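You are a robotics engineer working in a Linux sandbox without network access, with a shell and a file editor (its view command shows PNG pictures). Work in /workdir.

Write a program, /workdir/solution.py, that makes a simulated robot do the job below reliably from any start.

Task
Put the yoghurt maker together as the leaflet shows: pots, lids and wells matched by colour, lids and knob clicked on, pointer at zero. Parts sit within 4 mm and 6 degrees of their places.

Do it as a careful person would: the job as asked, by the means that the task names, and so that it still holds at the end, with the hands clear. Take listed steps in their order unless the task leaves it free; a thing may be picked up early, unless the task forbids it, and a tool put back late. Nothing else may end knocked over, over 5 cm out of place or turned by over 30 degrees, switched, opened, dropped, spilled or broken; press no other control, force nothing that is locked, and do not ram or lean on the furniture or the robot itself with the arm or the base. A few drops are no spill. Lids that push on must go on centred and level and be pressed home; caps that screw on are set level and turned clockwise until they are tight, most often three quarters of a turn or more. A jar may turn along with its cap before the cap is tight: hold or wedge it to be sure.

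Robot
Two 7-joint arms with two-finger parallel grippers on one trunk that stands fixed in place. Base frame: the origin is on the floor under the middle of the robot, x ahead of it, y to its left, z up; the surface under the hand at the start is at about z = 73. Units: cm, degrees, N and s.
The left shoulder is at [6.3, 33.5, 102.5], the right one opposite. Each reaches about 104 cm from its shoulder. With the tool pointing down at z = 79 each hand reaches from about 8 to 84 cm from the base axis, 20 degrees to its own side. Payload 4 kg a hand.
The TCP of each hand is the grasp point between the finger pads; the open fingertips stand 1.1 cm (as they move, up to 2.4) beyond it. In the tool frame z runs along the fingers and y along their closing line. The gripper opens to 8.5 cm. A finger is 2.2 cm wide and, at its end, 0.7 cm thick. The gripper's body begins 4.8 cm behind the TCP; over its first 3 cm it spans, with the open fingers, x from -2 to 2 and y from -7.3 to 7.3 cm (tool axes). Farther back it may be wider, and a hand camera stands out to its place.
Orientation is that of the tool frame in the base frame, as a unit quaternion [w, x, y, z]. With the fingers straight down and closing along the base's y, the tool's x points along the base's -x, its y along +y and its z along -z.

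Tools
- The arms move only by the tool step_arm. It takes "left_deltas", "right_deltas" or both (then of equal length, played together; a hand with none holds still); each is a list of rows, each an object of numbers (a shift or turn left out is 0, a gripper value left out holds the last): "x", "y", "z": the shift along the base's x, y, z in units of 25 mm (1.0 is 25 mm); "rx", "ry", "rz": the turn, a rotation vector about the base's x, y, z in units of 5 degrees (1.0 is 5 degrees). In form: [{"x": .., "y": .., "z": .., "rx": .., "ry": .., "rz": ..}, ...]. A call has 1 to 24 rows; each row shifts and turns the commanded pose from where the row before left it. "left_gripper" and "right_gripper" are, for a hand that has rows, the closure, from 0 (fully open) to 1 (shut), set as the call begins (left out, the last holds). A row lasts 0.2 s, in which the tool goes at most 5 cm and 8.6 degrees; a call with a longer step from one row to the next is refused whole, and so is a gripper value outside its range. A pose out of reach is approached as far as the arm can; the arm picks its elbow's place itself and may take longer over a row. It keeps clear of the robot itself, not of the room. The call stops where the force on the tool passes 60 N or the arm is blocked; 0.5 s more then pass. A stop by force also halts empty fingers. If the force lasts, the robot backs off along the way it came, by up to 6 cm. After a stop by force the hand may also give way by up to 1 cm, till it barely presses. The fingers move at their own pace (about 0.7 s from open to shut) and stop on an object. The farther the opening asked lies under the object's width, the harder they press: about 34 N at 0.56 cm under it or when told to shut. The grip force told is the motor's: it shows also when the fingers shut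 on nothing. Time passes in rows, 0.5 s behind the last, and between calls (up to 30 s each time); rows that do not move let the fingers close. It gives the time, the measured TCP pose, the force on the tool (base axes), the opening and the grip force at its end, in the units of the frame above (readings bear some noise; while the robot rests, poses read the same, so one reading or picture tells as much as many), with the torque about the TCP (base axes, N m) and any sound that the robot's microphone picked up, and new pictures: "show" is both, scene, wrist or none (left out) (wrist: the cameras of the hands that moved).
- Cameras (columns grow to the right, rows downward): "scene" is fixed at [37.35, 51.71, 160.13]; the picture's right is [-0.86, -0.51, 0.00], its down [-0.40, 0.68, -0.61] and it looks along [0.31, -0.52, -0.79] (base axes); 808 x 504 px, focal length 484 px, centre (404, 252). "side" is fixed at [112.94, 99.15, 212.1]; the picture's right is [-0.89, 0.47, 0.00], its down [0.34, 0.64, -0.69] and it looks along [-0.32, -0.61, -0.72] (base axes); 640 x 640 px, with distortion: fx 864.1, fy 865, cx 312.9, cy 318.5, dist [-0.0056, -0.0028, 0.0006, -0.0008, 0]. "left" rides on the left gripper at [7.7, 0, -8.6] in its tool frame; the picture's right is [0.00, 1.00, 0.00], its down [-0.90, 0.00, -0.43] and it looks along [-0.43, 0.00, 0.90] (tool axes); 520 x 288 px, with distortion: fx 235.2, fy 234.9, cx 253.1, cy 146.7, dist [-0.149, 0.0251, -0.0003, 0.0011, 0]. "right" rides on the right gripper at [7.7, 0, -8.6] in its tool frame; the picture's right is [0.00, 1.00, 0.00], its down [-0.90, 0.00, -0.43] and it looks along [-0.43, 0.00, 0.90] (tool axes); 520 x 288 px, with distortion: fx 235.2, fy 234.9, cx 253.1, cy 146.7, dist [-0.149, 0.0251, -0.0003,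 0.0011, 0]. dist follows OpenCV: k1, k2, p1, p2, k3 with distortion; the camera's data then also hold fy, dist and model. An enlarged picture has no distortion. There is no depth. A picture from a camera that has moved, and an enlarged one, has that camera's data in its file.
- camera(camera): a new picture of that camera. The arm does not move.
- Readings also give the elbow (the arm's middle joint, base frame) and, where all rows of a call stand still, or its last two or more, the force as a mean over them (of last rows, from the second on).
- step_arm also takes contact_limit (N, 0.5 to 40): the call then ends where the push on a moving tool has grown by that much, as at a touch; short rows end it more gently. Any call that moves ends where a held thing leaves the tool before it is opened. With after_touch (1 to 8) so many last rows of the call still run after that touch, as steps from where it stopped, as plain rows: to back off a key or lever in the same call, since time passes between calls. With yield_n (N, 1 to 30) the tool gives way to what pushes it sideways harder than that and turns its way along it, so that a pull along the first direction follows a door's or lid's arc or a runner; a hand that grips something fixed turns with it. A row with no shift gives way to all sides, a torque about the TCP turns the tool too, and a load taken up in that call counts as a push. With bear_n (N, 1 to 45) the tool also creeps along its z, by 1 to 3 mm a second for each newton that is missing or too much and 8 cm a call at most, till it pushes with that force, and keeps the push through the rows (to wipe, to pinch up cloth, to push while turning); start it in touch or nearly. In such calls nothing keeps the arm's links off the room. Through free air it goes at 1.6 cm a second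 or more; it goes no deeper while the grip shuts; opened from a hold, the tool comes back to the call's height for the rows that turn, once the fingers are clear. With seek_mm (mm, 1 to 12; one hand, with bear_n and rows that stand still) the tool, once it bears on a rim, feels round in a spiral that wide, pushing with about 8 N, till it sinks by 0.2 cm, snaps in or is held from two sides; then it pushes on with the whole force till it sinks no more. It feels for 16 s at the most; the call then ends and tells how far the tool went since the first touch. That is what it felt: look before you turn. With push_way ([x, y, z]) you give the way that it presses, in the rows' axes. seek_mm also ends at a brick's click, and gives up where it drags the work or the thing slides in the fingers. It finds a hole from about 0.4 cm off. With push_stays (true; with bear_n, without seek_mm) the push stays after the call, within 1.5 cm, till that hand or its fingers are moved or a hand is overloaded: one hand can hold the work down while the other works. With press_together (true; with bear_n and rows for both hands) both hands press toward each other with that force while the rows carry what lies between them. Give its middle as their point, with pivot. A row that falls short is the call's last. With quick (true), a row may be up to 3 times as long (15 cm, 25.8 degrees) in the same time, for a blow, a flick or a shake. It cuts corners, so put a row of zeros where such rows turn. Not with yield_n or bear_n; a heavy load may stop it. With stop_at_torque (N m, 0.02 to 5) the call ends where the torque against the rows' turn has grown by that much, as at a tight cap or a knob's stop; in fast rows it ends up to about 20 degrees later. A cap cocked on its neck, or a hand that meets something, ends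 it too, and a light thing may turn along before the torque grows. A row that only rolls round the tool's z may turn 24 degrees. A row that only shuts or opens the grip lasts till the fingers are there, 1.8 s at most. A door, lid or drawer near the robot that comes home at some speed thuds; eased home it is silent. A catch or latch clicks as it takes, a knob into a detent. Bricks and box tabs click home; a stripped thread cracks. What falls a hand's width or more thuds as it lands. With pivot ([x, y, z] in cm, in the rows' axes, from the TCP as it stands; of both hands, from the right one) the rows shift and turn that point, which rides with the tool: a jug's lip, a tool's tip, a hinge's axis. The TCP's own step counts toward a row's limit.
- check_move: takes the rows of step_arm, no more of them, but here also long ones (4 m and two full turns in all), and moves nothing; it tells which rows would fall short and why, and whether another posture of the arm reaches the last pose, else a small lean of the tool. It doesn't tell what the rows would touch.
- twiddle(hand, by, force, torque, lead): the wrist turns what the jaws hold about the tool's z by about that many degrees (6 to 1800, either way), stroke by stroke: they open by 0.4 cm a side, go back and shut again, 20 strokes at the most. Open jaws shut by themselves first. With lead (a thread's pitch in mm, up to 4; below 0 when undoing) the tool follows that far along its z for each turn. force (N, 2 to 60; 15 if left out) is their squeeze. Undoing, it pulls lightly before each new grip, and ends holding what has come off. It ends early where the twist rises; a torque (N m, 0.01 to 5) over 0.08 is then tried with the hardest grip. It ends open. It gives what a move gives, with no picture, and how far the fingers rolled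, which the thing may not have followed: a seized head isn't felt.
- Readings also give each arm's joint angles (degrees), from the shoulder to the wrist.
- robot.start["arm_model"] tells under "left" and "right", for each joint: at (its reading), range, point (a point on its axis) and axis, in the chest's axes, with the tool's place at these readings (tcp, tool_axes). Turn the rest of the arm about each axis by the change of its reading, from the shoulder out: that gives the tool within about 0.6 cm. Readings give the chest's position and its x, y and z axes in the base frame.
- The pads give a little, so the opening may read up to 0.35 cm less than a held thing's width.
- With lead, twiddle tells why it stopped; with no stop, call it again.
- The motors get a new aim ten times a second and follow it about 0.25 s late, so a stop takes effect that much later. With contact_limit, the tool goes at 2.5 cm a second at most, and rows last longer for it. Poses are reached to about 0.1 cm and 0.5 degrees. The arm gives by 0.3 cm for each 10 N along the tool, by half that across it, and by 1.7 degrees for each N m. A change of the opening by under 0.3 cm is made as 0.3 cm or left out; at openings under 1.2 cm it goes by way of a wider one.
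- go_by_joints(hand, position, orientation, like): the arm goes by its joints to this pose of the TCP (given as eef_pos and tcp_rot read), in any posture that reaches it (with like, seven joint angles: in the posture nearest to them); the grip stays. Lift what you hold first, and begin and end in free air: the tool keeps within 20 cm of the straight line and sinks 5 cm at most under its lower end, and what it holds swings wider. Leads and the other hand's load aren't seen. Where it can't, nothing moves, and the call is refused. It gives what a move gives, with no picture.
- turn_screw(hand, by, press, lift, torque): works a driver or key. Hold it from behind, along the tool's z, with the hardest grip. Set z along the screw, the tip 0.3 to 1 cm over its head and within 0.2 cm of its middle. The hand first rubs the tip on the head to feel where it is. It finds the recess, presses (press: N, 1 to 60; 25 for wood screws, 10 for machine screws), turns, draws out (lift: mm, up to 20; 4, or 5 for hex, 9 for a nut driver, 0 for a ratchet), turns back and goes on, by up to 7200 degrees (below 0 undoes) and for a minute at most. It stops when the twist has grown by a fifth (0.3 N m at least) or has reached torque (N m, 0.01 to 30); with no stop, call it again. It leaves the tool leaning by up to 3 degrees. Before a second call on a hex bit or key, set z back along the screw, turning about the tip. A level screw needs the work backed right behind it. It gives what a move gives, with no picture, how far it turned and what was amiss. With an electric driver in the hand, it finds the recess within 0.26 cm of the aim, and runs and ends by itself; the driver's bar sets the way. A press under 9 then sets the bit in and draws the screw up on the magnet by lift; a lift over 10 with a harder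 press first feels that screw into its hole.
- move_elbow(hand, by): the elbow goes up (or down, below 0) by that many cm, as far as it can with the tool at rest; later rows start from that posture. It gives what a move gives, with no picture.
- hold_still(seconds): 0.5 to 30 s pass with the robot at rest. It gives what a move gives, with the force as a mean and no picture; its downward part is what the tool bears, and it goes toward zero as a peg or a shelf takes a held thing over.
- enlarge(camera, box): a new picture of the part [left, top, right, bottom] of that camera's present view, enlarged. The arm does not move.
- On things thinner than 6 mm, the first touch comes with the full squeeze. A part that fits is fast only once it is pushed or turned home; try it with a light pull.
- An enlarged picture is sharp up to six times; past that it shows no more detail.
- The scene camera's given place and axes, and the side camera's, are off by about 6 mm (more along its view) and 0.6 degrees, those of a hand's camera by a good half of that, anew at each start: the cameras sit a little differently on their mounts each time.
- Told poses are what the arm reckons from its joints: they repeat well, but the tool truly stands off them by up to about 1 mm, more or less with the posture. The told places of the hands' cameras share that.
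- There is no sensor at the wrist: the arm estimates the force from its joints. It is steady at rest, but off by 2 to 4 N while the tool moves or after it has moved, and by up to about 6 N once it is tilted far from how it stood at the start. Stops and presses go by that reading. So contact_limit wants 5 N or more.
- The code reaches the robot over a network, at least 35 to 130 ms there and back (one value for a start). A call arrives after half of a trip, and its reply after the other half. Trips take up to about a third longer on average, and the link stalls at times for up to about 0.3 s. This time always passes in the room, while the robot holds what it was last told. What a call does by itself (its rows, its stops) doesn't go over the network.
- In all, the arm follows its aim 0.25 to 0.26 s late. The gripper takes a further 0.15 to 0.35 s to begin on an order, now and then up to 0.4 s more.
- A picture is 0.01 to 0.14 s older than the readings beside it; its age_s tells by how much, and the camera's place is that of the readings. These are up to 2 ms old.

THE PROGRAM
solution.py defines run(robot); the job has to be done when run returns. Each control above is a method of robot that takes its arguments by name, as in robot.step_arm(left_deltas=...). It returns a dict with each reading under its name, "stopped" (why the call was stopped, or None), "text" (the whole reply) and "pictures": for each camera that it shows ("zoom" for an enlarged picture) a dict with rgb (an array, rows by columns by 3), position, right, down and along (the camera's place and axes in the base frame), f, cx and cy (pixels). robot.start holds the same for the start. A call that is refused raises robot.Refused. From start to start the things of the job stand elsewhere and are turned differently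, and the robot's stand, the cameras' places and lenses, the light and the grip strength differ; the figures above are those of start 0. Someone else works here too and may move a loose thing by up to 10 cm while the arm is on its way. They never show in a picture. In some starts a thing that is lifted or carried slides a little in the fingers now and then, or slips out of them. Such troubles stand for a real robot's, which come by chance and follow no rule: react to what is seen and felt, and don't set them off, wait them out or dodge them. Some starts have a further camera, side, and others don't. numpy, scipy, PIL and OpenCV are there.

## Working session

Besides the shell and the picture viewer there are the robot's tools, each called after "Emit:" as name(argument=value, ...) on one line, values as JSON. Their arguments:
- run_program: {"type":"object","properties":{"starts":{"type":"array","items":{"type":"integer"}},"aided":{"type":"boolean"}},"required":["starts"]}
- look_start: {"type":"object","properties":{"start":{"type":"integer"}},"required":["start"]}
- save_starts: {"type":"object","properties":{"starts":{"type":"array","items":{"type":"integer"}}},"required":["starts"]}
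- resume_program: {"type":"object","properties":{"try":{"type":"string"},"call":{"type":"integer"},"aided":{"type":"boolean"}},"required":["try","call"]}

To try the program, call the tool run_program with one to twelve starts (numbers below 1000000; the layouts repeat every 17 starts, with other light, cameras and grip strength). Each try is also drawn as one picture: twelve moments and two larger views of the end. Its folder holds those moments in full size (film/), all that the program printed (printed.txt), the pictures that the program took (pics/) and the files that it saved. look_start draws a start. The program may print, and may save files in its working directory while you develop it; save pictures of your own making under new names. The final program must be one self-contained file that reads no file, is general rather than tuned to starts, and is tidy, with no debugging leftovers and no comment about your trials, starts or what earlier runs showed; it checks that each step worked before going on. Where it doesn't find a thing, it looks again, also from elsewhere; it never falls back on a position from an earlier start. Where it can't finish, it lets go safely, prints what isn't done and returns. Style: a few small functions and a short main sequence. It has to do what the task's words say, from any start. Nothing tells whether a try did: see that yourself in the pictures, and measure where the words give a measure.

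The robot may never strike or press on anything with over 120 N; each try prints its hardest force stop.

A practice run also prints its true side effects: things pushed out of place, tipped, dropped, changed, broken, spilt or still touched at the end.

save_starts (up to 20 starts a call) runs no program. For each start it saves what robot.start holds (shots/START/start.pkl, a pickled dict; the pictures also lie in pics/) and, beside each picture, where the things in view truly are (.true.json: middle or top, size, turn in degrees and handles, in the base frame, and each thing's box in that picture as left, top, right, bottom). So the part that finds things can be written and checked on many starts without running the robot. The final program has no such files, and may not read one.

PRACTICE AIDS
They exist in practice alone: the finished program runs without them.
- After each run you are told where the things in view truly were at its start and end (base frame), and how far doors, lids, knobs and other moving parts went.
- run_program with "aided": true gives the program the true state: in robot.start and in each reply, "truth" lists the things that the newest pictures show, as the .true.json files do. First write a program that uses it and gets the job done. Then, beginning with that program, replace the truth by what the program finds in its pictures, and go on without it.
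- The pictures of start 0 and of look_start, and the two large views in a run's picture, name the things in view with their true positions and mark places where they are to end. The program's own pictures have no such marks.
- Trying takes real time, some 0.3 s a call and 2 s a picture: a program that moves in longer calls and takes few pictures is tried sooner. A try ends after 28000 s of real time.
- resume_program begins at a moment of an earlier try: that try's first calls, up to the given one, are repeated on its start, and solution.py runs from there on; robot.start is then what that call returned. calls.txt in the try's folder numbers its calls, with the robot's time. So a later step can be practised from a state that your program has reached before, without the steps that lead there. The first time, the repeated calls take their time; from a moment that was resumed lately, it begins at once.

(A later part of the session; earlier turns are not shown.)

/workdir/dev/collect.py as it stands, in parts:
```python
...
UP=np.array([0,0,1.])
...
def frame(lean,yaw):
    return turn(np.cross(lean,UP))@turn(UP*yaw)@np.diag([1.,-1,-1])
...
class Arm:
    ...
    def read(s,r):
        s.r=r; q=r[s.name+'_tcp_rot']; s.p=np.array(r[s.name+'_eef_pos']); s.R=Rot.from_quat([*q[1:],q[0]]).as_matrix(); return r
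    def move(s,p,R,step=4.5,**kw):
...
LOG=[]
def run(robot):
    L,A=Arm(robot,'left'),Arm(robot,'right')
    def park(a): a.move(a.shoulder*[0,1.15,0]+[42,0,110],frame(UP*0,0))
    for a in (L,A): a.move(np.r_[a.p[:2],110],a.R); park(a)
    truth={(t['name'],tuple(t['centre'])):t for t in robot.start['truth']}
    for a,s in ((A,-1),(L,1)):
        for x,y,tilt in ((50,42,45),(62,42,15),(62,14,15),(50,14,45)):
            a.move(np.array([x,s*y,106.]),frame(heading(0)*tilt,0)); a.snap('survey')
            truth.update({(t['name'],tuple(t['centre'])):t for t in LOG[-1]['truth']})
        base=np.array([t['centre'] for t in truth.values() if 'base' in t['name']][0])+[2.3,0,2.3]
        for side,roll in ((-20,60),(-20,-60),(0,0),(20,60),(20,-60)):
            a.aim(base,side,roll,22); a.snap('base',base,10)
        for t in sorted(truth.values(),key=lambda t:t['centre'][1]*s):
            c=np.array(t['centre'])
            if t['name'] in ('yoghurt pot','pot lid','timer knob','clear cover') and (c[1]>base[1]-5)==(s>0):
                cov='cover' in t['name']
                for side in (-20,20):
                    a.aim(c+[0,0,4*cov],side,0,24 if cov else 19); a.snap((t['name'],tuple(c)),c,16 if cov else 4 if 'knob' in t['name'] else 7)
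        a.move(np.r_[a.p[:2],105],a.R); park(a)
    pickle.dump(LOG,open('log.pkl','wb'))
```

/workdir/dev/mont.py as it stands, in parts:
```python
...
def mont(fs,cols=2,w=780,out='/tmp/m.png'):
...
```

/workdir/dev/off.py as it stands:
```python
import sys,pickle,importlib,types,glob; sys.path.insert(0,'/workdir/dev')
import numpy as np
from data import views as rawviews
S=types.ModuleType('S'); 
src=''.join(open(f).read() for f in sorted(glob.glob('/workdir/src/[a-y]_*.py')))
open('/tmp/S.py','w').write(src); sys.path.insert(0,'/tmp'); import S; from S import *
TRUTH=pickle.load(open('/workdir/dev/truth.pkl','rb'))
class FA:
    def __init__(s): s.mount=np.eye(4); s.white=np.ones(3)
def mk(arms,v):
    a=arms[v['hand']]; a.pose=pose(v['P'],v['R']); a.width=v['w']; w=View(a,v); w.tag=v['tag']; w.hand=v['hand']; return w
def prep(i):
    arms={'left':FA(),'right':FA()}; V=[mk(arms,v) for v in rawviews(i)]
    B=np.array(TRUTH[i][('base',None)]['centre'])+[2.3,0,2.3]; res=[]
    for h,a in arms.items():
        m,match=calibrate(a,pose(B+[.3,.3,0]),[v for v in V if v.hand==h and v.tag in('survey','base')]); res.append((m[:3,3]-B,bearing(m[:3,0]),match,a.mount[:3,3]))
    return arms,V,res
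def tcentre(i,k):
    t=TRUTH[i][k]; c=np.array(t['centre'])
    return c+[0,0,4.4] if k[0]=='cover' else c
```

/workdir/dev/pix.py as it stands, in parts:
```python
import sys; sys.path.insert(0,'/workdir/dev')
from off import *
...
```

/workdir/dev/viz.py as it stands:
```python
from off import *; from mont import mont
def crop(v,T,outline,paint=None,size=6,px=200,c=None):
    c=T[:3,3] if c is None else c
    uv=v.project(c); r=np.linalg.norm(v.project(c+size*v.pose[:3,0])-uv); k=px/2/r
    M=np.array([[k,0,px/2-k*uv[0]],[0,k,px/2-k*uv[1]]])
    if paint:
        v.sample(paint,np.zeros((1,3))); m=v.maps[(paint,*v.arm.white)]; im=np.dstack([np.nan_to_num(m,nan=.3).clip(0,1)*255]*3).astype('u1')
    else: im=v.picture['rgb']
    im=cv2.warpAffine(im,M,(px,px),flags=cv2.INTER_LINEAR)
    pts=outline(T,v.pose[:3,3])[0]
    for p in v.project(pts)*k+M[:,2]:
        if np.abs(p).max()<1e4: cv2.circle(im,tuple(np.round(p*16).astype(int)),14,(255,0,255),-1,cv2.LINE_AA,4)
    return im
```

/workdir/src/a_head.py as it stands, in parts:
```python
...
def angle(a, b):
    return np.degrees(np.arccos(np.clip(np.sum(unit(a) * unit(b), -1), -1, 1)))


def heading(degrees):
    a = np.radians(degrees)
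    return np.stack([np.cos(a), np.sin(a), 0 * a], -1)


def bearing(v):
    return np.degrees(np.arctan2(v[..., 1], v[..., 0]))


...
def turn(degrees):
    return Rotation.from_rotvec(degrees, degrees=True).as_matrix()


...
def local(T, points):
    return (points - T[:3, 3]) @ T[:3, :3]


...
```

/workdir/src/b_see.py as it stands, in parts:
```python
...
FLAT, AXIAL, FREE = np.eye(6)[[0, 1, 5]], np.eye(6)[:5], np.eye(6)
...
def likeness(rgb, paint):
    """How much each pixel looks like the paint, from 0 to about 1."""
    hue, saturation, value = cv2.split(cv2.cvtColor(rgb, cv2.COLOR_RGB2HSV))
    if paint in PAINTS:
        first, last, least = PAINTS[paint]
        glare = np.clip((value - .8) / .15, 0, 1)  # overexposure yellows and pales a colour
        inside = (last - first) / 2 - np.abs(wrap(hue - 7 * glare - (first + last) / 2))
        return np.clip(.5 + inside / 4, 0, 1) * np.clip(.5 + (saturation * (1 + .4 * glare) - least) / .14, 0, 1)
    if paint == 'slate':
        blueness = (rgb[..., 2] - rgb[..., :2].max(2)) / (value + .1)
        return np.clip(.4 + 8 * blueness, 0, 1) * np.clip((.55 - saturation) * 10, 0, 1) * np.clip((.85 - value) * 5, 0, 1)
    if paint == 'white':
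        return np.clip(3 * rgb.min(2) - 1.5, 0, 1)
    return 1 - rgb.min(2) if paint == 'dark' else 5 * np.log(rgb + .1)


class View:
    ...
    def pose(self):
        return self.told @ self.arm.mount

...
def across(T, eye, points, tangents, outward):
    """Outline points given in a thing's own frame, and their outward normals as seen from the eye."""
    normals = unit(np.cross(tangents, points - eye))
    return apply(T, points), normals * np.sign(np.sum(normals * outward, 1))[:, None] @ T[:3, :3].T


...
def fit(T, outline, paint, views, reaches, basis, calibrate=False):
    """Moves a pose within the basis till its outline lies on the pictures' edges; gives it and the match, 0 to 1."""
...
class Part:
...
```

```bash
cd /workdir && python - <<'E'
s=open('src/b_see.py').read()
s=s.replace("5 * np.log(rgb + .1)","5 * rgb")
open('src/b_see.py','w').write(s)
E
cat > /tmp/t4.py <<'E'
import sys,time; sys.path.insert(0,'/workdir/dev')
from viz import *
np.set_printoptions(precision=2,suppress=True,linewidth=200)
from multiprocessing import Pool
import functools
def full_outline(kind,T,eye,rm=2.47,rf=2.45):
    (radius, half), eye = SIZES[kind], local(T, eye)
    radial = heading(np.arange(0, 360, 7.5))
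    near, pieces = radial @ eye > radius, []
    for end in (1, -1):
        facing = end*eye[2]>half
        arc = radial if kind=='pot' and end>0 and facing else radial[~near if facing else near]
        r = radius if kind!='pot' else rm if end>0 else rf
        pieces.append((arc * r + end * half * UP, np.cross(UP, arc), arc))
    if near.any():
        sides = heading(bearing(eye) + np.degrees(np.arccos(radius / np.hypot(*eye[:2]))) * np.array([1, -1]))
        levels = np.linspace(-.7, .55, int(3 * half)) * half
        sides = np.repeat(sides, len(levels), 0)
        pieces.append((sides * radius + np.tile(levels, 2)[:, None] * UP, 0 * sides + UP, sides))
    return across(T, eye, *map(np.vstack, zip(*pieces)))
def go(i):
    arms,V,res=prep(i); out=[]; rng=np.random.default_rng(i); ims=[]
    for k,t in TRUTH[i].items():
        if k[0] in('base',) or t['tilt']>1: continue
        p=Part(k[0],k[1] or {'knob':'slate','cover':'white'}[k[0]]); c=tcentre(i,k)
        vs=[v for v in V if not isinstance(v.tag,str) and np.allclose(v.tag[1],t['centre'],atol=.15)][:2]
        T=pose(c+rng.normal(0,.3,3),turn(rng.normal(0,4,3)*(k[0]!='cover')))
        bas=FREE[:3] if k[0]=='cover' else AXIAL
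        A,ma=fit(T,p.outline,p.paint,vs,(1,.8,.6,.5,.4,.3),bas)
        B,mb=fit(A,functools.partial(full_outline,k[0]),'any',vs,(.3,.25,.2,.15),bas)
        C,mc=fit(pose(B[:3,3]),functools.partial(full_outline,k[0]),'any',vs,(.25,.2,.15),FREE[:3])
        out.append((k[0],i,k[1],[[*(X[:3,3]-c),np.linalg.norm((X[:3,3]-c)[:2]),angle(X[:3,2],UP),m] for X,m in ((A,ma),(B,mb),(C,mc))]))
        if out[-1][3][2][3]>.22 or out[-1][3][1][4]>7: ims+=[crop(v,B,functools.partial(full_outline,k[0]),size=5) for v in vs]; print(i,k,np.array(out[-1][3]).round(2).tolist())
    return out,ims
R=Pool(2).map(go,range(17)); O=sum([r[0] for r in R],[]); ims=sum([r[1] for r in R],[])
if ims: mont(ims[:40],8,200)
for k in SIZES:
    a=np.array([o[3] for o in O if o[0]==k])
    for j in range(3): print(k,'ABC'[j],'mean',a[:,j].mean(0),'sd',a[:,j].std(0),'max',abs(a[:,j]).max(0),'minmatch',a[:,j,5].min().round(2))
E
export OMP_NUM_THREADS=1; python /tmp/t4.py
```

```text
0 ('cover', None) [[-0.14, 0.32, 0.44, 0.35, 0.0, 0.52], [-0.1, 0.36, 0.41, 0.37, 0.0, 0.6], [-0.1, 0.36, 0.41, 0.37, 0.0, 0.6]]
0 ('knob', None) [[0.09, 0.33, 0.86, 0.34, 11.51, 0.64], [0.18, 0.44, 1.12, 0.48, 14.03, 0.54], [0.19, 0.46, 0.82, 0.5, 0.0, 0.46]]
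1 ('lid', 'blue') [[-0.04, 0.02, -0.02, 0.05, 4.58, 0.95], [0.0, 0.14, 0.07, 0.14, 14.89, 0.79], [-0.03, -0.0, -0.14, 0.03, 0.0, 0.8]]
2 ('pot', 'red') [[-0.24, 0.05, 0.06, 0.25, 1.19, 0.65], [-0.18, 0.05, -0.17, 0.19, 2.13, 0.61], [-0.19, 0.13, -0.18, 0.23, 0.0, 0.57]]
2 ('pot', 'yellow') [[-0.02, 0.33, 0.36, 0.33, 1.41, 0.73], [-0.07, 0.2, 0.04, 0.21, 1.76, 0.71], [-0.1, 0.27, 0.03, 0.29, 0.0, 0.59]]
2 ('pot', 'green') [[-0.14, 0.05, 0.31, 0.15, 3.16, 0.65], [-0.09, 0.22, -0.0, 0.23, 2.33, 0.52], [-0.12, 0.31, -0.0, 0.33, 0.0, 0.47]]
2 ('pot', 'blue') [[-0.28, 0.02, 0.46, 0.28, 4.7, 0.54], [-0.07, 0.21, -0.0, 0.23, 2.37, 0.59], [-0.14, 0.28, -0.01, 0.32, 0.0, 0.56]]
2 ('pot', 'orange') [[-0.11, 0.24, 0.01, 0.27, 0.7, 0.71], [-0.12, 0.18, -0.09, 0.21, 1.61, 0.67], [-0.16, 0.25, -0.08, 0.29, 0.0, 0.64]]
2 ('pot', 'purple') [[-0.13, 0.12, 0.35, 0.18, 1.71, 0.65], [-0.11, 0.17, -0.06, 0.2, 2.11, 0.56], [-0.11, 0.25, -0.07, 0.27, 0.0, 0.46]]
2 ('lid', 'yellow') [[-0.12, 0.26, 0.26, 0.28, 1.54, 0.94], [-0.11, 0.28, 0.07, 0.3, 2.96, 0.72], [-0.12, 0.26, 0.07, 0.28, 0.0, 0.74]]
2 ('lid', 'green') [[-0.16, 0.23, 0.03, 0.28, 2.42, 0.95], [-0.14, 0.22, -0.05, 0.26, 1.13, 0.63], [-0.14, 0.22, -0.06, 0.26, 0.0, 0.64]]
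2 ('lid', 'blue') [[-0.12, 0.16, 0.02, 0.2, 8.82, 0.95], [-0.09, 0.26, 0.06, 0.28, 16.43, 0.73], [-0.17, 0.12, -0.21, 0.2, 0.0, 0.81]]
2 ('lid', 'purple') [[-0.16, 0.22, 0.06, 0.27, 1.23, 0.94], [-0.16, 0.22, -0.02, 0.27, 3.51, 0.61], [-0.19, 0.2, -0.03, 0.28, 0.0, 0.59]]
2 ('cover', None) [[-0.22, 0.12, -0.2, 0.25, 0.0, 0.59], [-0.21, 0.11, -0.28, 0.24, 0.0, 0.86], [-0.21, 0.11, -0.28, 0.24, 0.0, 0.86]]
9 ('lid', 'blue') [[0.05, 0.07, 0.04, 0.09, 6.34, 0.96], [0.11, 0.18, 0.18, 0.21, 16.63, 0.73], [0.04, 0.05, -0.09, 0.06, 0.0, 0.73]]
9 ('knob', None) [[-0.28, 0.03, 0.06, 0.28, 18.89, 0.57], [-0.15, 0.0, 0.21, 0.15, 19.27, 0.49], [0.02, 0.07, -0.11, 0.08, 0.0, 0.76]]
10 ('knob', None) [[-0.12, -0.01, -0.12, 0.13, 6.92, 0.68], [-0.12, 0.04, -0.17, 0.13, 7.04, 0.69], [-0.11, 0.08, -0.18, 0.14, 0.0, 0.63]]
11 ('lid', 'blue') [[-0.06, 0.09, -0.01, 0.11, 8.53, 0.95], [-0.04, 0.17, -0.01, 0.18, 16.39, 0.62], [-0.09, 0.05, -0.2, 0.11, 0.0, 0.67]]
15 ('pot', 'purple') [[-0.07, -0.32, -0.01, 0.33, 1.25, 0.66], [-0.16, -0.26, -0.13, 0.31, 1.95, 0.65], [-0.08, -0.22, -0.14, 0.24, 0.0, 0.58]]
15 ('lid', 'purple') [[-0.1, -0.16, -0.03, 0.19, 2.82, 0.91], [-0.12, -0.19, -0.09, 0.23, 0.44, 0.7], [-0.12, -0.19, -0.09, 0.22, 0.0, 0.7]]
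15 ('knob', None) [[-0.16, -0.12, -0.2, 0.2, 11.61, 0.7], [-0.16, -0.1, -0.27, 0.19, 11.15, 0.58], [-0.05, -0.04, -0.3, 0.07, 0.0, 0.52]]
16 ('lid', 'orange') [[-0.02, 0.16, -0.06, 0.16, 2.91, 0.93], [0.02, 0.28, 0.04, 0.28, 15.27, 0.87], [0.01, 0.14, -0.16, 0.14, 0.0, 0.77]]
3 ('knob', None) [[-0.4, 0.07, 0.03, 0.41, 21.22, 0.63], [-0.22, 0.03, -0.04, 0.22, 27.6, 0.35], [-0.1, 0.08, -0.19, 0.13, 0.0, 0.51]]
5 ('lid', 'blue') [[-0.06, 0.21, 0.14, 0.22, 12.87, 0.96], [-0.07, 0.3, 0.07, 0.31, 16.65, 0.65], [-0.06, 0.13, -0.17, 0.14, 0.0, 0.73]]
5 ('cover', None) [[-0.09, 0.35, 0.31, 0.36, 0.0, 0.48], [-0.09, 0.37, 0.39, 0.38, 0.0, 0.56], [-0.09, 0.37, 0.39, 0.38, 0.0, 0.55]]
6 ('lid', 'orange') [[-0.05, 0.12, -0.08, 0.13, 4.0, 0.95], [-0.03, 0.24, -0.02, 0.24, 15.84, 0.78], [-0.05, 0.1, -0.24, 0.11, 0.0, 0.76]]
7 ('lid', 'blue') [[0.08, -0.01, -0.0, 0.08, 7.0, 0.96], [0.14, 0.14, 0.24, 0.2, 20.18, 0.69], [0.09, -0.05, -0.14, 0.1, 0.0, 0.81]]
7 ('cover', None) [[0.13, 0.27, 0.58, 0.3, 0.0, 0.5], [0.12, 0.29, 0.49, 0.31, 0.0, 0.61], [0.12, 0.29, 0.48, 0.31, 0.0, 0.57]]
8 ('lid', 'blue') [[-0.06, -0.04, -0.06, 0.07, 8.41, 0.96], [-0.04, 0.04, -0.03, 0.06, 16.91, 0.69], [-0.08, -0.09, -0.21, 0.12, 0.0, 0.76]]
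12 ('pot', 'red') [[0.59, -0.3, 0.38, 0.66, 10.75, 0.41], [0.37, -0.3, 0.21, 0.47, 8.15, 0.43], [0.18, 0.0, 0.03, 0.18, 0.0, 0.35]]
12 ('pot', 'yellow') [[0.09, 0.12, 0.33, 0.15, 1.65, 0.78], [0.09, 0.21, -0.04, 0.23, 1.66, 0.72], [0.11, 0.28, -0.04, 0.3, 0.0, 0.61]]
12 ('pot', 'blue') [[0.11, 0.08, 0.38, 0.13, 2.06, 0.61], [0.06, 0.18, -0.07, 0.19, 1.96, 0.63], [0.06, 0.25, -0.07, 0.26, 0.0, 0.52]]
12 ('pot', 'orange') [[0.07, 0.27, 0.35, 0.28, 0.83, 0.73], [0.1, 0.17, -0.01, 0.2, 1.95, 0.7], [0.09, 0.25, -0.02, 0.26, 0.0, 0.57]]
12 ('pot', 'purple') [[0.16, 0.28, -0.02, 0.32, 1.32, 0.72], [0.16, 0.25, -0.15, 0.3, 2.18, 0.59], [0.18, 0.32, -0.15, 0.37, 0.0, 0.53]]
12 ('lid', 'green') [[0.1, 0.22, 0.1, 0.24, 0.81, 0.95], [0.07, 0.19, -0.07, 0.2, 2.78, 0.7], [0.07, 0.21, -0.07, 0.22, 0.0, 0.7]]
12 ('lid', 'purple') [[0.14, 0.22, -0.04, 0.26, 2.35, 0.94], [0.11, 0.23, -0.17, 0.25, 1.87, 0.68], [0.11, 0.23, -0.18, 0.26, 0.0, 0.66]]
13 ('lid', 'blue') [[-0.07, 0.05, 0.01, 0.09, 7.49, 0.95], [-0.04, 0.14, 0.15, 0.15, 16.54, 0.76], [-0.07, 0.01, -0.11, 0.07, 0.0, 0.72]]
14 ('pot', 'yellow') [[-0.16, -0.23, 0.06, 0.28, 1.67, 0.77], [-0.13, -0.23, -0.13, 0.26, 1.4, 0.73], [-0.14, -0.17, -0.13, 0.22, 0.0, 0.67]]
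14 ('lid', 'red') [[-0.17, -0.12, 0.05, 0.21, 2.34, 0.93], [-0.18, -0.11, -0.14, 0.21, 3.21, 0.74], [-0.21, -0.13, -0.14, 0.24, 0.0, 0.73]]
14 ('lid', 'blue') [[-0.17, -0.05, 0.1, 0.18, 12.5, 0.96], [-0.16, 0.08, 0.2, 0.17, 21.06, 0.69], [-0.17, -0.13, -0.16, 0.21, 0.0, 0.78]]
14 ('lid', 'purple') [[-0.14, -0.15, -0.02, 0.2, 2.78, 0.93], [-0.17, -0.15, -0.17, 0.23, 1.39, 0.69], [-0.18, -0.15, -0.17, 0.23, 0.0, 0.68]]
14 ('cover', None) [[-0.11, -0.23, -0.13, 0.25, 0.0, 0.48], [-0.1, -0.23, -0.18, 0.26, 0.0, 0.8], [-0.11, -0.23, -0.17, 0.26, 0.0, 0.8]]
pot A mean [-0.    0.    0.21  0.18  1.93  0.67] sd [0.12 0.17 0.25 0.11 1.65 0.09] max [ 0.59  0.57  0.98  0.66 10.75  0.82] minmatch 0.41
pot B mean [-0.01 -0.01 -0.09  0.15  2.1   0.63] sd [0.1  0.13 0.12 0.08 0.93 0.07] max [0.37 0.34 0.69 0.47 8.15 0.77] minmatch 0.43
pot C mean [-0.02  0.03 -0.09  0.15  0.    0.57] sd [0.09 0.13 0.09 0.07 0.   0.07] max [0.19 0.32 0.32 0.37 0.   0.72] minmatch 0.35
lid A mean [-0.04  0.03  0.04  0.12  3.05  0.94] sd [0.08 0.1  0.09 0.06 2.26 0.03] max [ 0.17  0.26  0.31  0.28 12.87  0.97] minmatch 0.78
lid B mean [-0.04  0.04 -0.08  0.13  3.52  0.73] sd [0.08 0.11 0.1  0.06 4.87 0.08] max [ 0.18  0.3   0.36  0.31 21.06  0.9 ] minmatch 0.49
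lid C mean [-0.04  0.02 -0.11  0.13  0.    0.73] sd [0.08 0.1  0.08 0.06 0.   0.08] max [0.21 0.26 0.36 0.28 0.   0.91] minmatch 0.5
knob A mean [-0.15  0.07 -0.06  0.21 10.62  0.64] sd [0.11 0.11 0.3  0.09 5.15 0.04] max [ 0.4   0.33  0.86  0.41 21.22  0.7 ] minmatch 0.55
knob B mean [-0.09  0.08 -0.02  0.18  7.94  0.65] sd [0.1  0.13 0.37 0.1  8.09 0.15] max [ 0.22  0.44  1.12  0.48 27.6   0.87] minmatch 0.35
knob C mean [-0.06  0.1  -0.08  0.15  0.    0.67] sd [0.09 0.12 0.28 0.11 0.   0.13] max [0.19 0.46 0.82 0.5  0.   0.88] minmatch 0.46
cover A mean [-0.05  0.09  0.    0.18  0.    0.47] sd [0.1  0.16 0.32 0.12 0.   0.09] max [0.28 0.35 0.58 0.36 0.   0.59] minmatch 0.28
cover B mean [-0.04  0.06 -0.08  0.15  0.    0.74] sd [0.07 0.16 0.25 0.11 0.   0.12] max [0.21 0.37 0.49 0.38 0.   0.92] minmatch 0.56
cover C mean [-0.04  0.06 -0.08  0.15  0.    0.74] sd [0.07 0.16 0.25 0.11 0.   0.12] max [0.21 0.37 0.48 0.38 0.   0.92] minmatch 0.55
```

View /tmp/m.png

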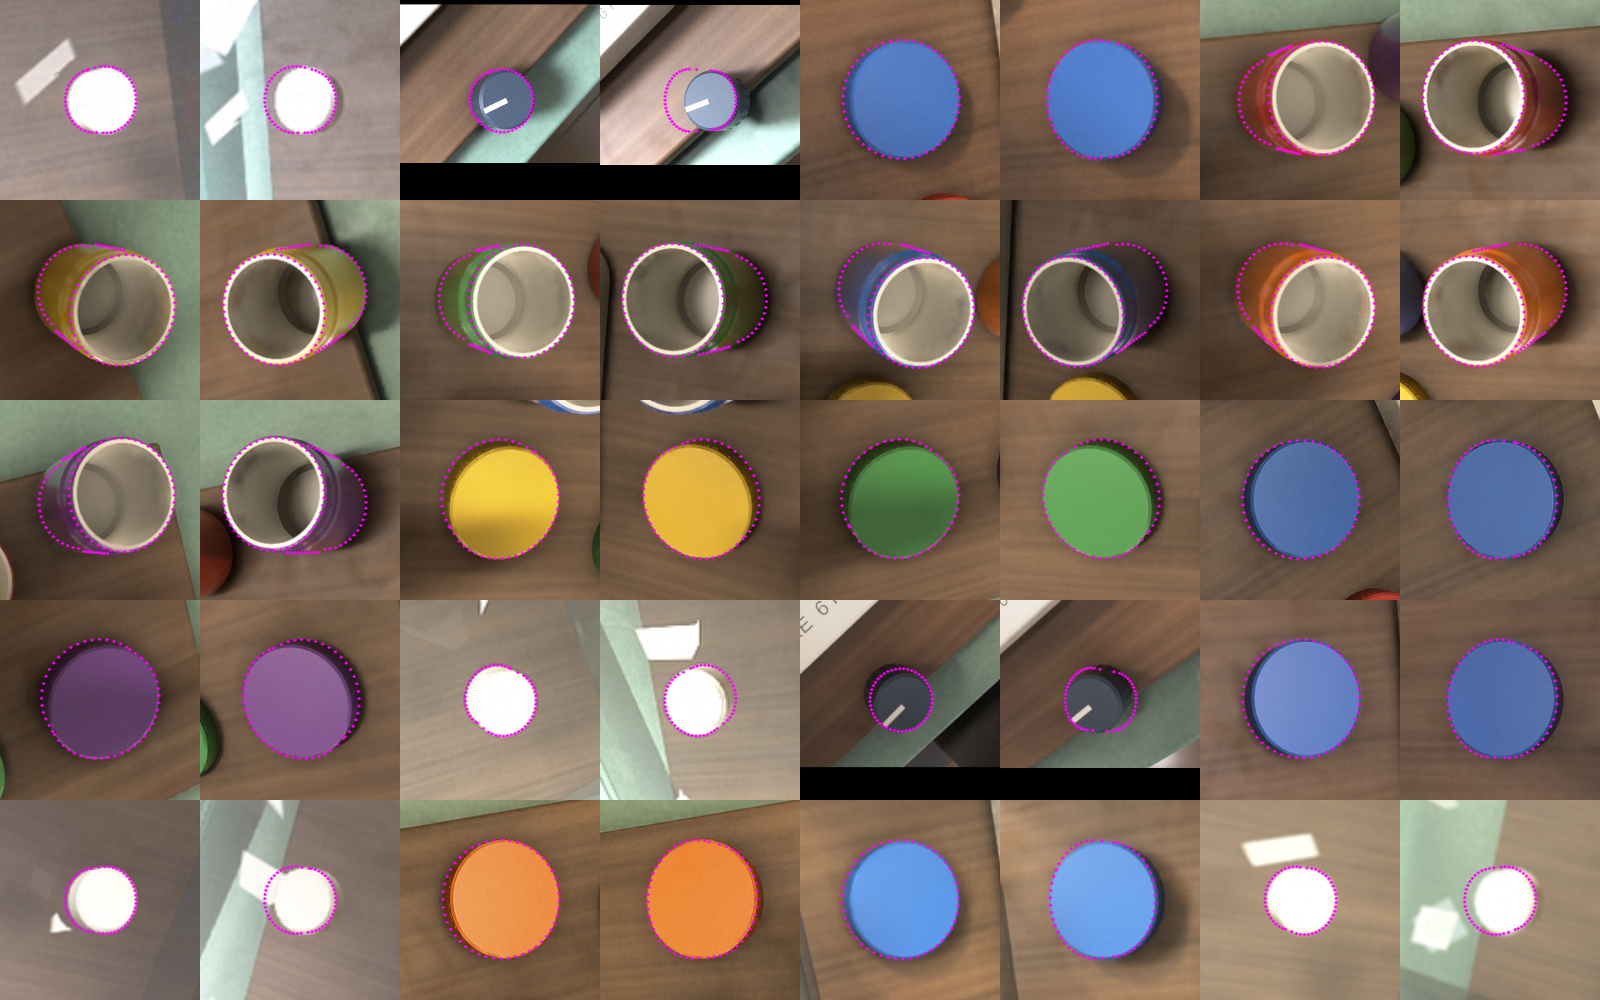

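```bash
cd /workdir && cat dev/mv.py | head -50 && python - <<'E'
s=open('/workdir/dev/collect.py').read()
s=s[:s.index('def run(robot)')]+'''
import re
COL='red yellow green blue orange purple'.split()
def run(robot):
    L,A=Arm(robot,'left'),Arm(robot,'right')
    def park(a): a.move(a.shoulder*[0,1.15,0]+[42,0,110],frame(UP*0,0))
    for a in (L,A): a.move(np.r_[a.p[:2],110],a.R); park(a)
    tr=robot.start['truth']; f=lambda n:[t for t in tr if t['name']==n]
    pots=dict(zip(COL,f('yoghurt pot'))); lids=dict(zip(COL,f('pot lid'))); tray=np.array(f('yoghurt maker base')[0]['centre'])+[2.3,0,2.3]
    W={'green':(3.9,-8,0),'yellow':(3.9,0,0),'red':(3.9,8,0),'purple':(-3.9,-8,0),'orange':(-3.9,0,0),'blue':(-3.9,8,0)}
    def go(a,p,R):
        p=np.array(p,float); a.move(p,R)
        for k in range(2):
            if np.linalg.norm(a.p-p)>.06: a.move(p,R)
    def call(a,n=1,**k): return a.read(a.robot.step_arm(**{a.name+'_deltas':[{}]*n},**k))
    def grip(a,w): call(a,**{a.name+'_gripper':1-w/8.5})
    def rep(a,tag):
        r=a.r; print(tag,a.p.round(2),np.round(r[a.name+'_contact_force'],0),r[a.name+'_grip_width'],re.findall('heard.*',r['text']),(r['stopped'] or '')[:60],flush=True)
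    def pick(a,c,z,R,w):
        go(a,[*a.p[:2],98],a.R); grip(a,w); go(a,[*c[:2],98],R); go(a,[*c[:2],z+4],R); go(a,[*c[:2],z],R); grip(a,0); a.move(np.r_[a.p[:2],98],R)
    def up(a,dz): a.move(a.p+UP*dz,a.R)
    R=frame(UP*0,45); X=R[:,0]; Y=R[:,1]
    for col,dirn,seek in (('green',X,0),('yellow',Y,0),('purple',X,1)):
        pick(A,pots[col]['centre'],79.55,R,7); w=tray+W[col]
        for d in ((.5,) if seek else (.6,.45,.3,.15)):
            p=w+dirn*d; go(A,[*p[:2],max(A.p[2],85.5)],R); go(A,[*p[:2],85.3],R); A.move(np.r_[p[:2],81.5],R,step=.4,contact_limit=8); rep(A,f'pot {col} {d} rel{(A.p-w)[:2].round(2)}')
            if A.p[2]<82.5: break
            if seek: t=A.r['clock']; r=call(A,3,bear_n=10,seek_mm=6); rep(A,f'  seek {r["clock"]-t:.1f}'); print(r['text'][-400:]); break
            up(A,1.5)
        grip(A,6.5); up(A,8)
    for col,dirn,d,seek in (('green',X,.45,0),('yellow',Y,.3,0),('purple',X,.45,1)):
        pick(A,lids[col]['centre'],76.5,R,7.3); w=tray+W[col]
        for d in (d,.3,.15):
            p=w+dirn*d; go(A,[*p[:2],max(A.p[2],87)],R); go(A,[*p[:2],86.6],R); A.move(np.r_[p[:2],84],R,step=.4,contact_limit=8); rep(A,f'lid {col} {d} rel{(A.p-w)[:2].round(2)}')
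            r=call(A,4,bear_n=28,**({'seek_mm':6} if seek else {})); rep(A,'  bear')
            if seek: print(r['text'][-400:])
            if 'snap' in r['text']: break
            up(A,3.5)
        grip(A,7); up(A,8)
    go(A,[*A.p[:2],105],R); park(A)
    k=f('timer knob')[0]; Rk=frame(UP*0,k['yaw']+90); R0=frame(UP*0,0); pick(L,k['centre'],77.2,Rk,5); w=tray+[-11.5,-7.5,0]
    for d,seek in ((.4,0),(.3,0),(.4,1),(.2,0),(.1,0)):
        p=w+R0[:,0]*d; go(L,[*p[:2],max(L.p[2],82)],R0); go(L,[*p[:2],81.6],R0); L.move(np.r_[p[:2],79],R0,step=.4,contact_limit=6); rep(L,f'knob {d} rel{(L.p-w)[:2].round(2)}')
        if seek or L.p[2]<80.4:
            r=call(L,4,bear_n=22,**({'seek_mm':6} if seek else {})); rep(L,'  bear')
            if seek: print(r['text'][-400:])
            if 'snap' in r['text']: break
        up(L,3)
    grip(L,5); up(L,8)
    c=f('clear cover')[0]; Rc=frame(UP*0,(c['yaw']+180)%180-90); Rc=frame(UP*0,(c['yaw']+90+90)%180-90); pick(L,c['centre'],85.7,Rc,5); go(L,[*L.p[:2],102],L.R)
    for dx,dy,yaw in ((1,0,0),(0,1,0),(0,0,6),(.6,0,0),(0,.6,0),(0,0,3.5),(.3,.3,1.5)):
        p=tray+[dx,dy,0]; R1=frame(UP*0,yaw); go(L,[*p[:2],max(L.p[2],92)],R1); go(L,[*p[:2],92],R1); L.move(np.r_[p[:2],87.5],R1,step=.4,contact_limit=8); rep(L,f'cover {dx,dy,yaw} rel{(L.p-tray)[:2].round(2)}'); up(L,4)
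'''
open('/workdir/solution.py','w').write(s)
E
```

```text
import numpy as np, pickle
from scipy.spatial.transform import Rotation as Rot
from PIL import Image
def R_of(q): return Rot.from_quat([q[1],q[2],q[3],q[0]]).as_matrix()
DOWN=np.diag([-1.,1,-1])
def rz(a): return Rot.from_euler('z',a,degrees=True).as_matrix()
def ry(a): return Rot.from_euler('y',a,degrees=True).as_matrix()
def rx(a): return Rot.from_euler('x',a,degrees=True).as_matrix()
class Arm:
    def __init__(s,robot,name):
        s.robot,s.name=robot,name; s.upd(robot.start)
    def upd(s,r):
        s.r=r; s.p=np.array(r[s.name+'_eef_pos']); s.R=R_of(r[s.name+'_tcp_rot'])
    def go(s,p=None,R=None,step=4.0,grip=None,**kw):
        p=s.p if p is None else np.array(p,float); R=s.R if R is None else R
        d=p-s.p; w=Rot.from_matrix(R@s.R.T).as_rotvec(degrees=True)
        n=max(1,int(np.ceil(max(np.linalg.norm(d)/step,np.linalg.norm(w)/8))))
        row=dict(zip('x y z rx ry rz'.split(),[float(v) for v in np.r_[d/2.5,w/5]/n]))
        while n>0:
            a={s.name+'_deltas':[row]*min(n,24)}
            if grip is not None: a[s.name+'_gripper']=grip
            r=s.robot.step_arm(**a,**kw); n-=24
            s.upd(r)
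            if r['stopped']: break
        return r
def keep(r,name):
    for c,p in r['pictures'].items():
        Image.fromarray(p['rgb']).save(f'{name}_{c}.png'); pickle.dump(p,open(f'{name}_{c}.pkl','wb'))
def say(tag,a):
    r=a.r; n=a.name
    extra=[l for l in r['text'].split('\n') if not any(l.startswith(k) for k in ('clock','left_','right_','chest','left joints','right joints'))]
    print(tag,'t',r['clock'],'p',r[n+'_eef_pos'],'F',r[n+'_contact_force'],'T',r[n+'_ft_torque'],'w',r[n+'_grip_width'],r[n+'_gripper_force'],'|',r['stopped'],extra)
def closure(w): return float(np.clip(1-w/8.5,0,1))
def still(a,n=3,**kw):
    g=kw.pop('grip',None)
    if g is not None: kw[a.name+'_gripper']=g
    a.upd(a.robot.step_arm(**{a.name+'_deltas':[{'x':0}]*n},**kw)); return a.r
def zoom(a,name,box=(150,140,360,288)):
    keep(a.robot.enlarge(camera=a.name,box=list(box)),name)
def tr(r,*names):
    for t in r['truth']:
        if any(n in t['name'] for n in names): print('    ',t['name'],t['centre'],t['yaw'],t['tilt'],t['foot_top_z'])
```

Emit:
run_program(starts=[3], aided=true)

```text
start 3: the program ran to its end; ended at 369 s after 287 calls; force stops 0; side effects: yog cover is still touched; picture: runs/011_start3/film.png
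truly, at the start (base frame, cm): yoghurt pot middle [60.5, -23.0, 77.9], turned -90.0 degrees; yoghurt pot middle [50.6, -35.6, 77.9], turned 93.0 degrees; yoghurt pot middle [60.5, -14.5, 77.9], turned -90.0 degrees; yoghurt pot middle [51.5, -14.5, 77.9], turned -90.0 degrees; yoghurt pot middle [51.5, -23.0, 77.9], turned -90.0 degrees; yoghurt pot middle [60.7, -34.8, 77.9], turned -143.0 degrees; clear cover middle [54.3, 48.3, 79.7], turned 106.0 degrees; pot lid middle [44.4, 24.7, 75.2], turned -90.0 degrees; pot lid middle [39.5, -13.7, 75.2], turned 50.0 degrees; pot lid middle [36.9, -23.8, 75.2], turned 33.0 degrees; pot lid middle [53.3, 24.7, 75.2], turned -90.0 degrees; pot lid middle [62.2, 24.7, 75.2], turned -90.0 degrees; pot lid middle [39.1, -33.4, 75.2], turned -46.0 degrees; timer knob middle [34.5, 10.4, 75.4], turned -87.0 degrees; yoghurt maker base middle [51.1, 5.5, 76.7], turned -90.0 degrees; yoghurt maker board middle [50.0, 5.5, 73.7], turned -90.0 degrees
truly, at the end (base frame, cm): yoghurt pot middle [60.5, -23.0, 77.9], turned -90.0 degrees; yoghurt pot middle [57.5, 5.5, 80.5], turned 94.0 degrees; yoghurt pot middle [56.7, -1.7, 81.0], turned -100.0 degrees; yoghurt pot middle [51.5, -14.5, 77.9], turned -90.0 degrees; yoghurt pot middle [51.5, -23.0, 77.9], turned -90.0 degrees; yoghurt pot middle [49.5, -2.5, 80.5], turned -140.0 degrees; clear cover middle [53.6, 5.9, 86.2], turned 91.0 degrees; pot lid middle [44.4, 24.7, 75.2], turned -90.0 degrees; pot lid middle [57.5, 5.5, 83.5], turned 50.0 degrees; pot lid middle [61.0, -10.9, 75.2], turned 25.0 degrees; pot lid middle [53.3, 24.7, 75.2], turned -90.0 degrees; pot lid middle [62.2, 24.7, 75.2], turned -90.0 degrees; pot lid middle [49.5, -2.5, 83.5], turned -47.0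 degrees; timer knob middle [41.9, -2.0, 78.1], turned -90.0 degrees; yoghurt maker base middle [51.1, 5.5, 76.7], turned -90.0 degrees; yoghurt maker board middle [50.0, 5.5, 73.7], turned -90.0 degrees
d purple 0.3 rel[0.26 0.11] [49.76 -2.39 85.23] [-1.  0.  2.] 5.68 [] stopped in row 6 (right hand): the force on the tool changed
  bear [49.64 -2.54 84.58] [-2. -1.  2.] 5.68 ['heard: snap'] stopped in row 4 (right hand): it sank and bears again, or i
_elbow: [33.41, -25.3, 133.41]
right joints allow a turn about the tool's z of: [230.0, -210.0]
the right tool went since the first touch: [-0.11, -0.16, -0.66]
chest position: [0.02, -0.03, 102.48]
chest axes: [[1.0, 0.0, 0.0], [0.0, 1.0, 0.0], [0.0, 0.0, 1.0]]
heard: snap
stopped in row 4 (right hand): it sank and bears again, or is held from two sides; the commanded pose is now the measured one
knob 0.4 rel[0.43 0.02] [42.33 -1.98 80.86] [-1.  1.  2.] 2.97 [] stopped in row 4 (left hand): the force on the tool changed 
knob 0.3 rel[0.25 0.01] [42.15 -1.99 80.8 ] [1. 1. 1.] 2.97 [] stopped in row 4 (left hand): the force on the tool changed 
knob 0.4 rel[0.39 0.  ] [42.29 -2.   80.86] [-0.  1. -0.] 2.97 [] stopped in row 5 (left hand): the force on the tool changed 
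  bear [41.94 -1.97 79.86] [ 1. -0.  2.] 2.97 ['heard: snap'] stopped in row 4 (left hand): it sank and bears again, or is
ight_elbow: [10.9, -35.81, 144.21]
left joints allow a turn about the tool's z of: [270.0, -180.0]
the left tool went since the first touch: [-0.34, 0.01, -0.99]
chest position: [0.01, -0.03, 102.48]
chest axes: [[1.0, 0.0, 0.0], [0.0, 1.0, 0.0], [0.0, 0.0, 1.0]]
heard: snap
stopped in row 4 (left hand): it sank and bears again, or is held from two sides; the commanded pose is now the measured one
cover (1, 0, 0) rel[0.86 0.05] [54.26  5.55 88.8 ] [-1.  0. -1.] 3.2 [] stopped in row 11 (left hand): the force on the tool changed
cover (0, 1, 0) rel[0.02 0.95] [53.42  6.45 89.72] [ 0.  0. -2.] 3.2 [] stopped in row 9 (left hand): the force on the tool changed 
cover (0, 0, 6) rel[ 0.  -0.1] [53.4   5.4  90.05] [ 1.  1. -2.] 3.2 [] stopped in row 8 (left hand): the force on the tool changed 
cover (0.6, 0, 0) rel[0.53 0.04] [53.93  5.54 88.39] [ 0.  1. -2.] 3.2 [] stopped in row 12 (left hand): the force on the tool changed
cover (0, 0.6, 0) rel[0.02 0.42] [53.42  5.92 88.54] [ 1. -4. -3.] 3.2 [] stopped in row 11 (left hand): the force on the tool changed
cover (0, 0, 3.5) rel[0.   0.01] [53.4   5.51 90.03] [-2. -1. -3.] 3.2 [] stopped in row 9 (left hand): the force on the tool changed 
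cover (0.3, 0.3, 1.5) rel[0.27 0.18] [53.67  5.68 88.24] [ 0. -2. -2.] 3.2 [] stopped in row 12 (left hand): the force on the tool changed
```

```bash
cd /workdir && head -32 runs/011_start3/printed.txt | cut -c1-200
```

```text
pot green 0.6 rel[0.46 0.46] [57.76 -2.04 84.  ] [-0. -0. -0.] 0.69 [] stopped in row 6 (right hand): the force on the tool changed
pot green 0.45 rel[0.35 0.34] [57.65 -2.16 84.03] [-2. -1. -1.] 0.69 [] stopped in row 6 (right hand): the force on the tool changed
pot green 0.3 rel[0.22 0.18] [57.52 -2.32 84.01] [-1. -0. -1.] 0.69 [] stopped in row 6 (right hand): the force on the tool changed
pot green 0.15 rel[0.06 0.19] [57.36 -2.31 83.99] [-2. -1. -1.] 0.69 [] stopped in row 6 (right hand): the force on the tool changed
pot yellow 0.6 rel[ 0.29 -0.24] [57.59  5.26 83.74] [-2.  1. -3.] 5.29 [] stopped in row 7 (right hand): the force on the tool changed
pot yellow 0.45 rel[ 0.28 -0.16] [57.58  5.34 83.7 ] [-1.  1. -1.] 5.29 [] stopped in row 7 (right hand): the force on the tool changed
pot yellow 0.3 rel[ 0.11 -0.09] [57.41  5.41 82.15] [-2.  2. -2.] 5.29 [] stopped in row 10 (right hand): the force on the tool change
pot purple 0.5 rel[0.35 0.22] [49.85 -2.28 83.8 ] [-1.  0. -2.] 5.24 [] stopped in row 6 (right hand): the force on the tool changed
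  seek 3.9 [49.62 -2.47 82.16] [-2.  1. -2.] 5.24 [] stopped in row 3 (right hand): it sank and bears again, or i
right_elbow: [36.58, -25.29, 130.3]
right joints allow a turn about the tool's z of: [230.0, -210.0]
the right tool went since the first touch: [-0.19, -0.17, -1.62]
chest position: [0.02, -0.03, 102.48]
chest axes: [[1.0, 0.0, -0.0001], [0.0, 1.0, 0.0], [0.0001, 0.0, 1.0]]
stopped in row 3 (right hand): it sank and bears again, or is held from two sides; the commanded pose is now the measured one
lid green 0.45 rel[0.33 0.3 ] [57.63 -2.2  86.65] [-2. -1.  2.] 5.68 [] stopped in row 3 (right hand): the force on the tool changed
  bear [57.79 -1.76 86.37] [-4.  1. 23.] 5.68 [] 
lid green 0.3 rel[0.23 0.28] [57.53 -2.22 86.54] [-3.  0.  2.] 5.68 [] stopped in row 4 (right hand): the force on the tool changed
  bear [57.59 -1.77 86.23] [-5.  3. 23.] 5.73 [] 
lid green 0.15 rel[0.12 0.16] [57.42 -2.34 86.61] [-1.  1.  2.] 5.73 [] stopped in row 3 (right hand): the force on the tool changed
  bear [57.56 -1.99 86.36] [-3.  0. 24.] 5.73 [] 
lid yellow 0.3 rel[ 0.19 -0.12] [57.49  5.38 85.68] [-3. -0.  2.] 5.63 [] stopped in row 5 (right hand): the force on the tool changed
  bear [57.47  5.45 84.79] [-8. -3. 20.] 5.63 ['heard: snap'] 
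lid purple 0.45 rel[0.32 0.34] [49.82 -2.16 85.65] [-1. -0. -0.] 5.68 [] stopped in row 6 (right hand): the force on the tool changed
  bear [49.64 -2.47 85.12] [-2. -1.  4.] 5.68 [] stopped in row 4 (right hand): it sank and bears again, or i
1]
right_elbow: [33.6, -25.1, 133.2]
right joints allow a turn about the tool's z of: [230.0, -210.0]
the right tool went since the first touch: [-0.19, -0.34, -0.49]
chest position: [0.0, -0.03, 102.48]
chest axes: [[1.0, 0.0, 0.0001], [0.0, 1.0, 0.0], [-0.0001, 0.0, 1.0]]
stopped in row 4 (right hand): it sank and bears again, or is held from two sides; the commanded pose is now the measured one
```

```bash
cd /workdir && head -30 runs/011_start3/calls.txt | cut -c1-220; ls runs/011_start3 runs/011_start3/film
```

```text
1 1.3 s step_arm
2 6.5 s step_arm
3 7.3 s step_arm
4 12.5 s step_arm
5 13.7 s step_arm
6 14.5 s step_arm
7 15.3 s step_arm
8 16.5 s step_arm
9 18.5 s step_arm
10 19.3 s step_arm
11 20.2 s step_arm
12 21.6 s step_arm
13 22.4 s step_arm
14 23.2 s step_arm
15 24.1 s step_arm
16 25.7 s step_arm
17 27.3 s step_arm
18 28.5 s step_arm
19 29.4 s step_arm
20 30.2 s step_arm
21 31.4 s step_arm
22 32.3 s step_arm
23 33.1 s step_arm
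24 34.9 s step_arm
25 35.7 s step_arm
26 36.5 s step_arm
27 37.3 s step_arm
28 38.1 s step_arm
29 38.9 s step_arm
30 39.7 s step_arm
runs/011_start3:
calls.txt
film
film.png
pics
printed.txt
solution.py

runs/011_start3/film:
00_0s.png
01_24s.png
02_40s.png
03_62s.png
04_84s.png
05_102s.png
06_129s.png
07_154s.png
08_193s.png
09_254s.png
10_299s.png
11_369s.png
```

View /workdir/runs/011_start3/film.png

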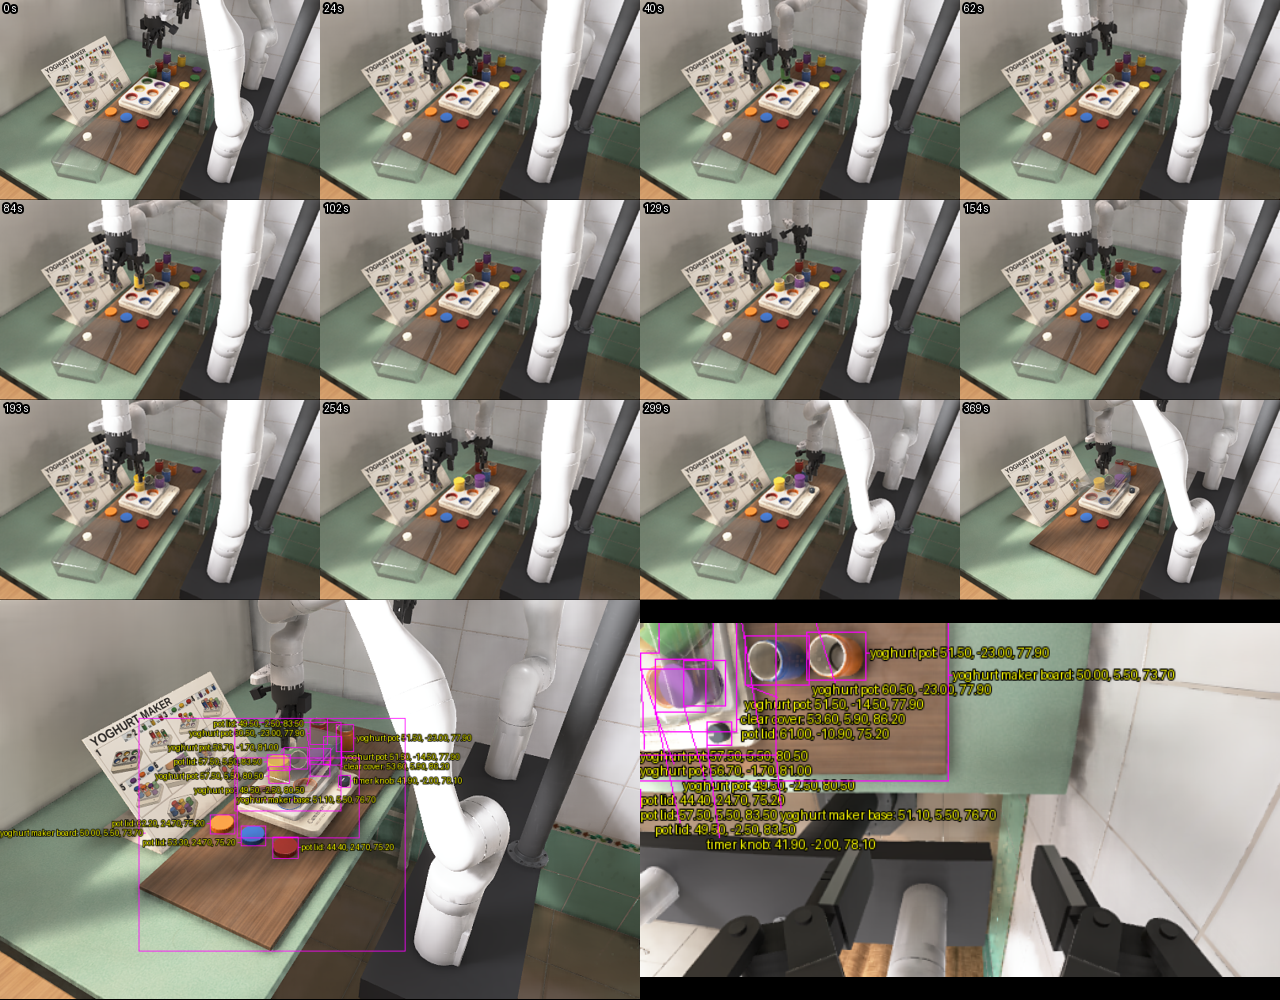

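```bash
cd /workdir && python - <<'E'
import sys; sys.path.insert(0,'dev'); from mont import mont
from PIL import Image; import numpy as np
ims=[np.array(Image.open(f'runs/011_start3/film/{n}.png').convert('RGB')) for n in ('00_0s','01_24s','02_40s','03_62s')]
print(ims[0].shape); h,w=ims[0].shape[:2]
mont([i[int(h*.15):int(h*.6),int(w*.35):int(w*.72)] for i in ims],2,700)
E
```

```text
(400, 640, 3)
```

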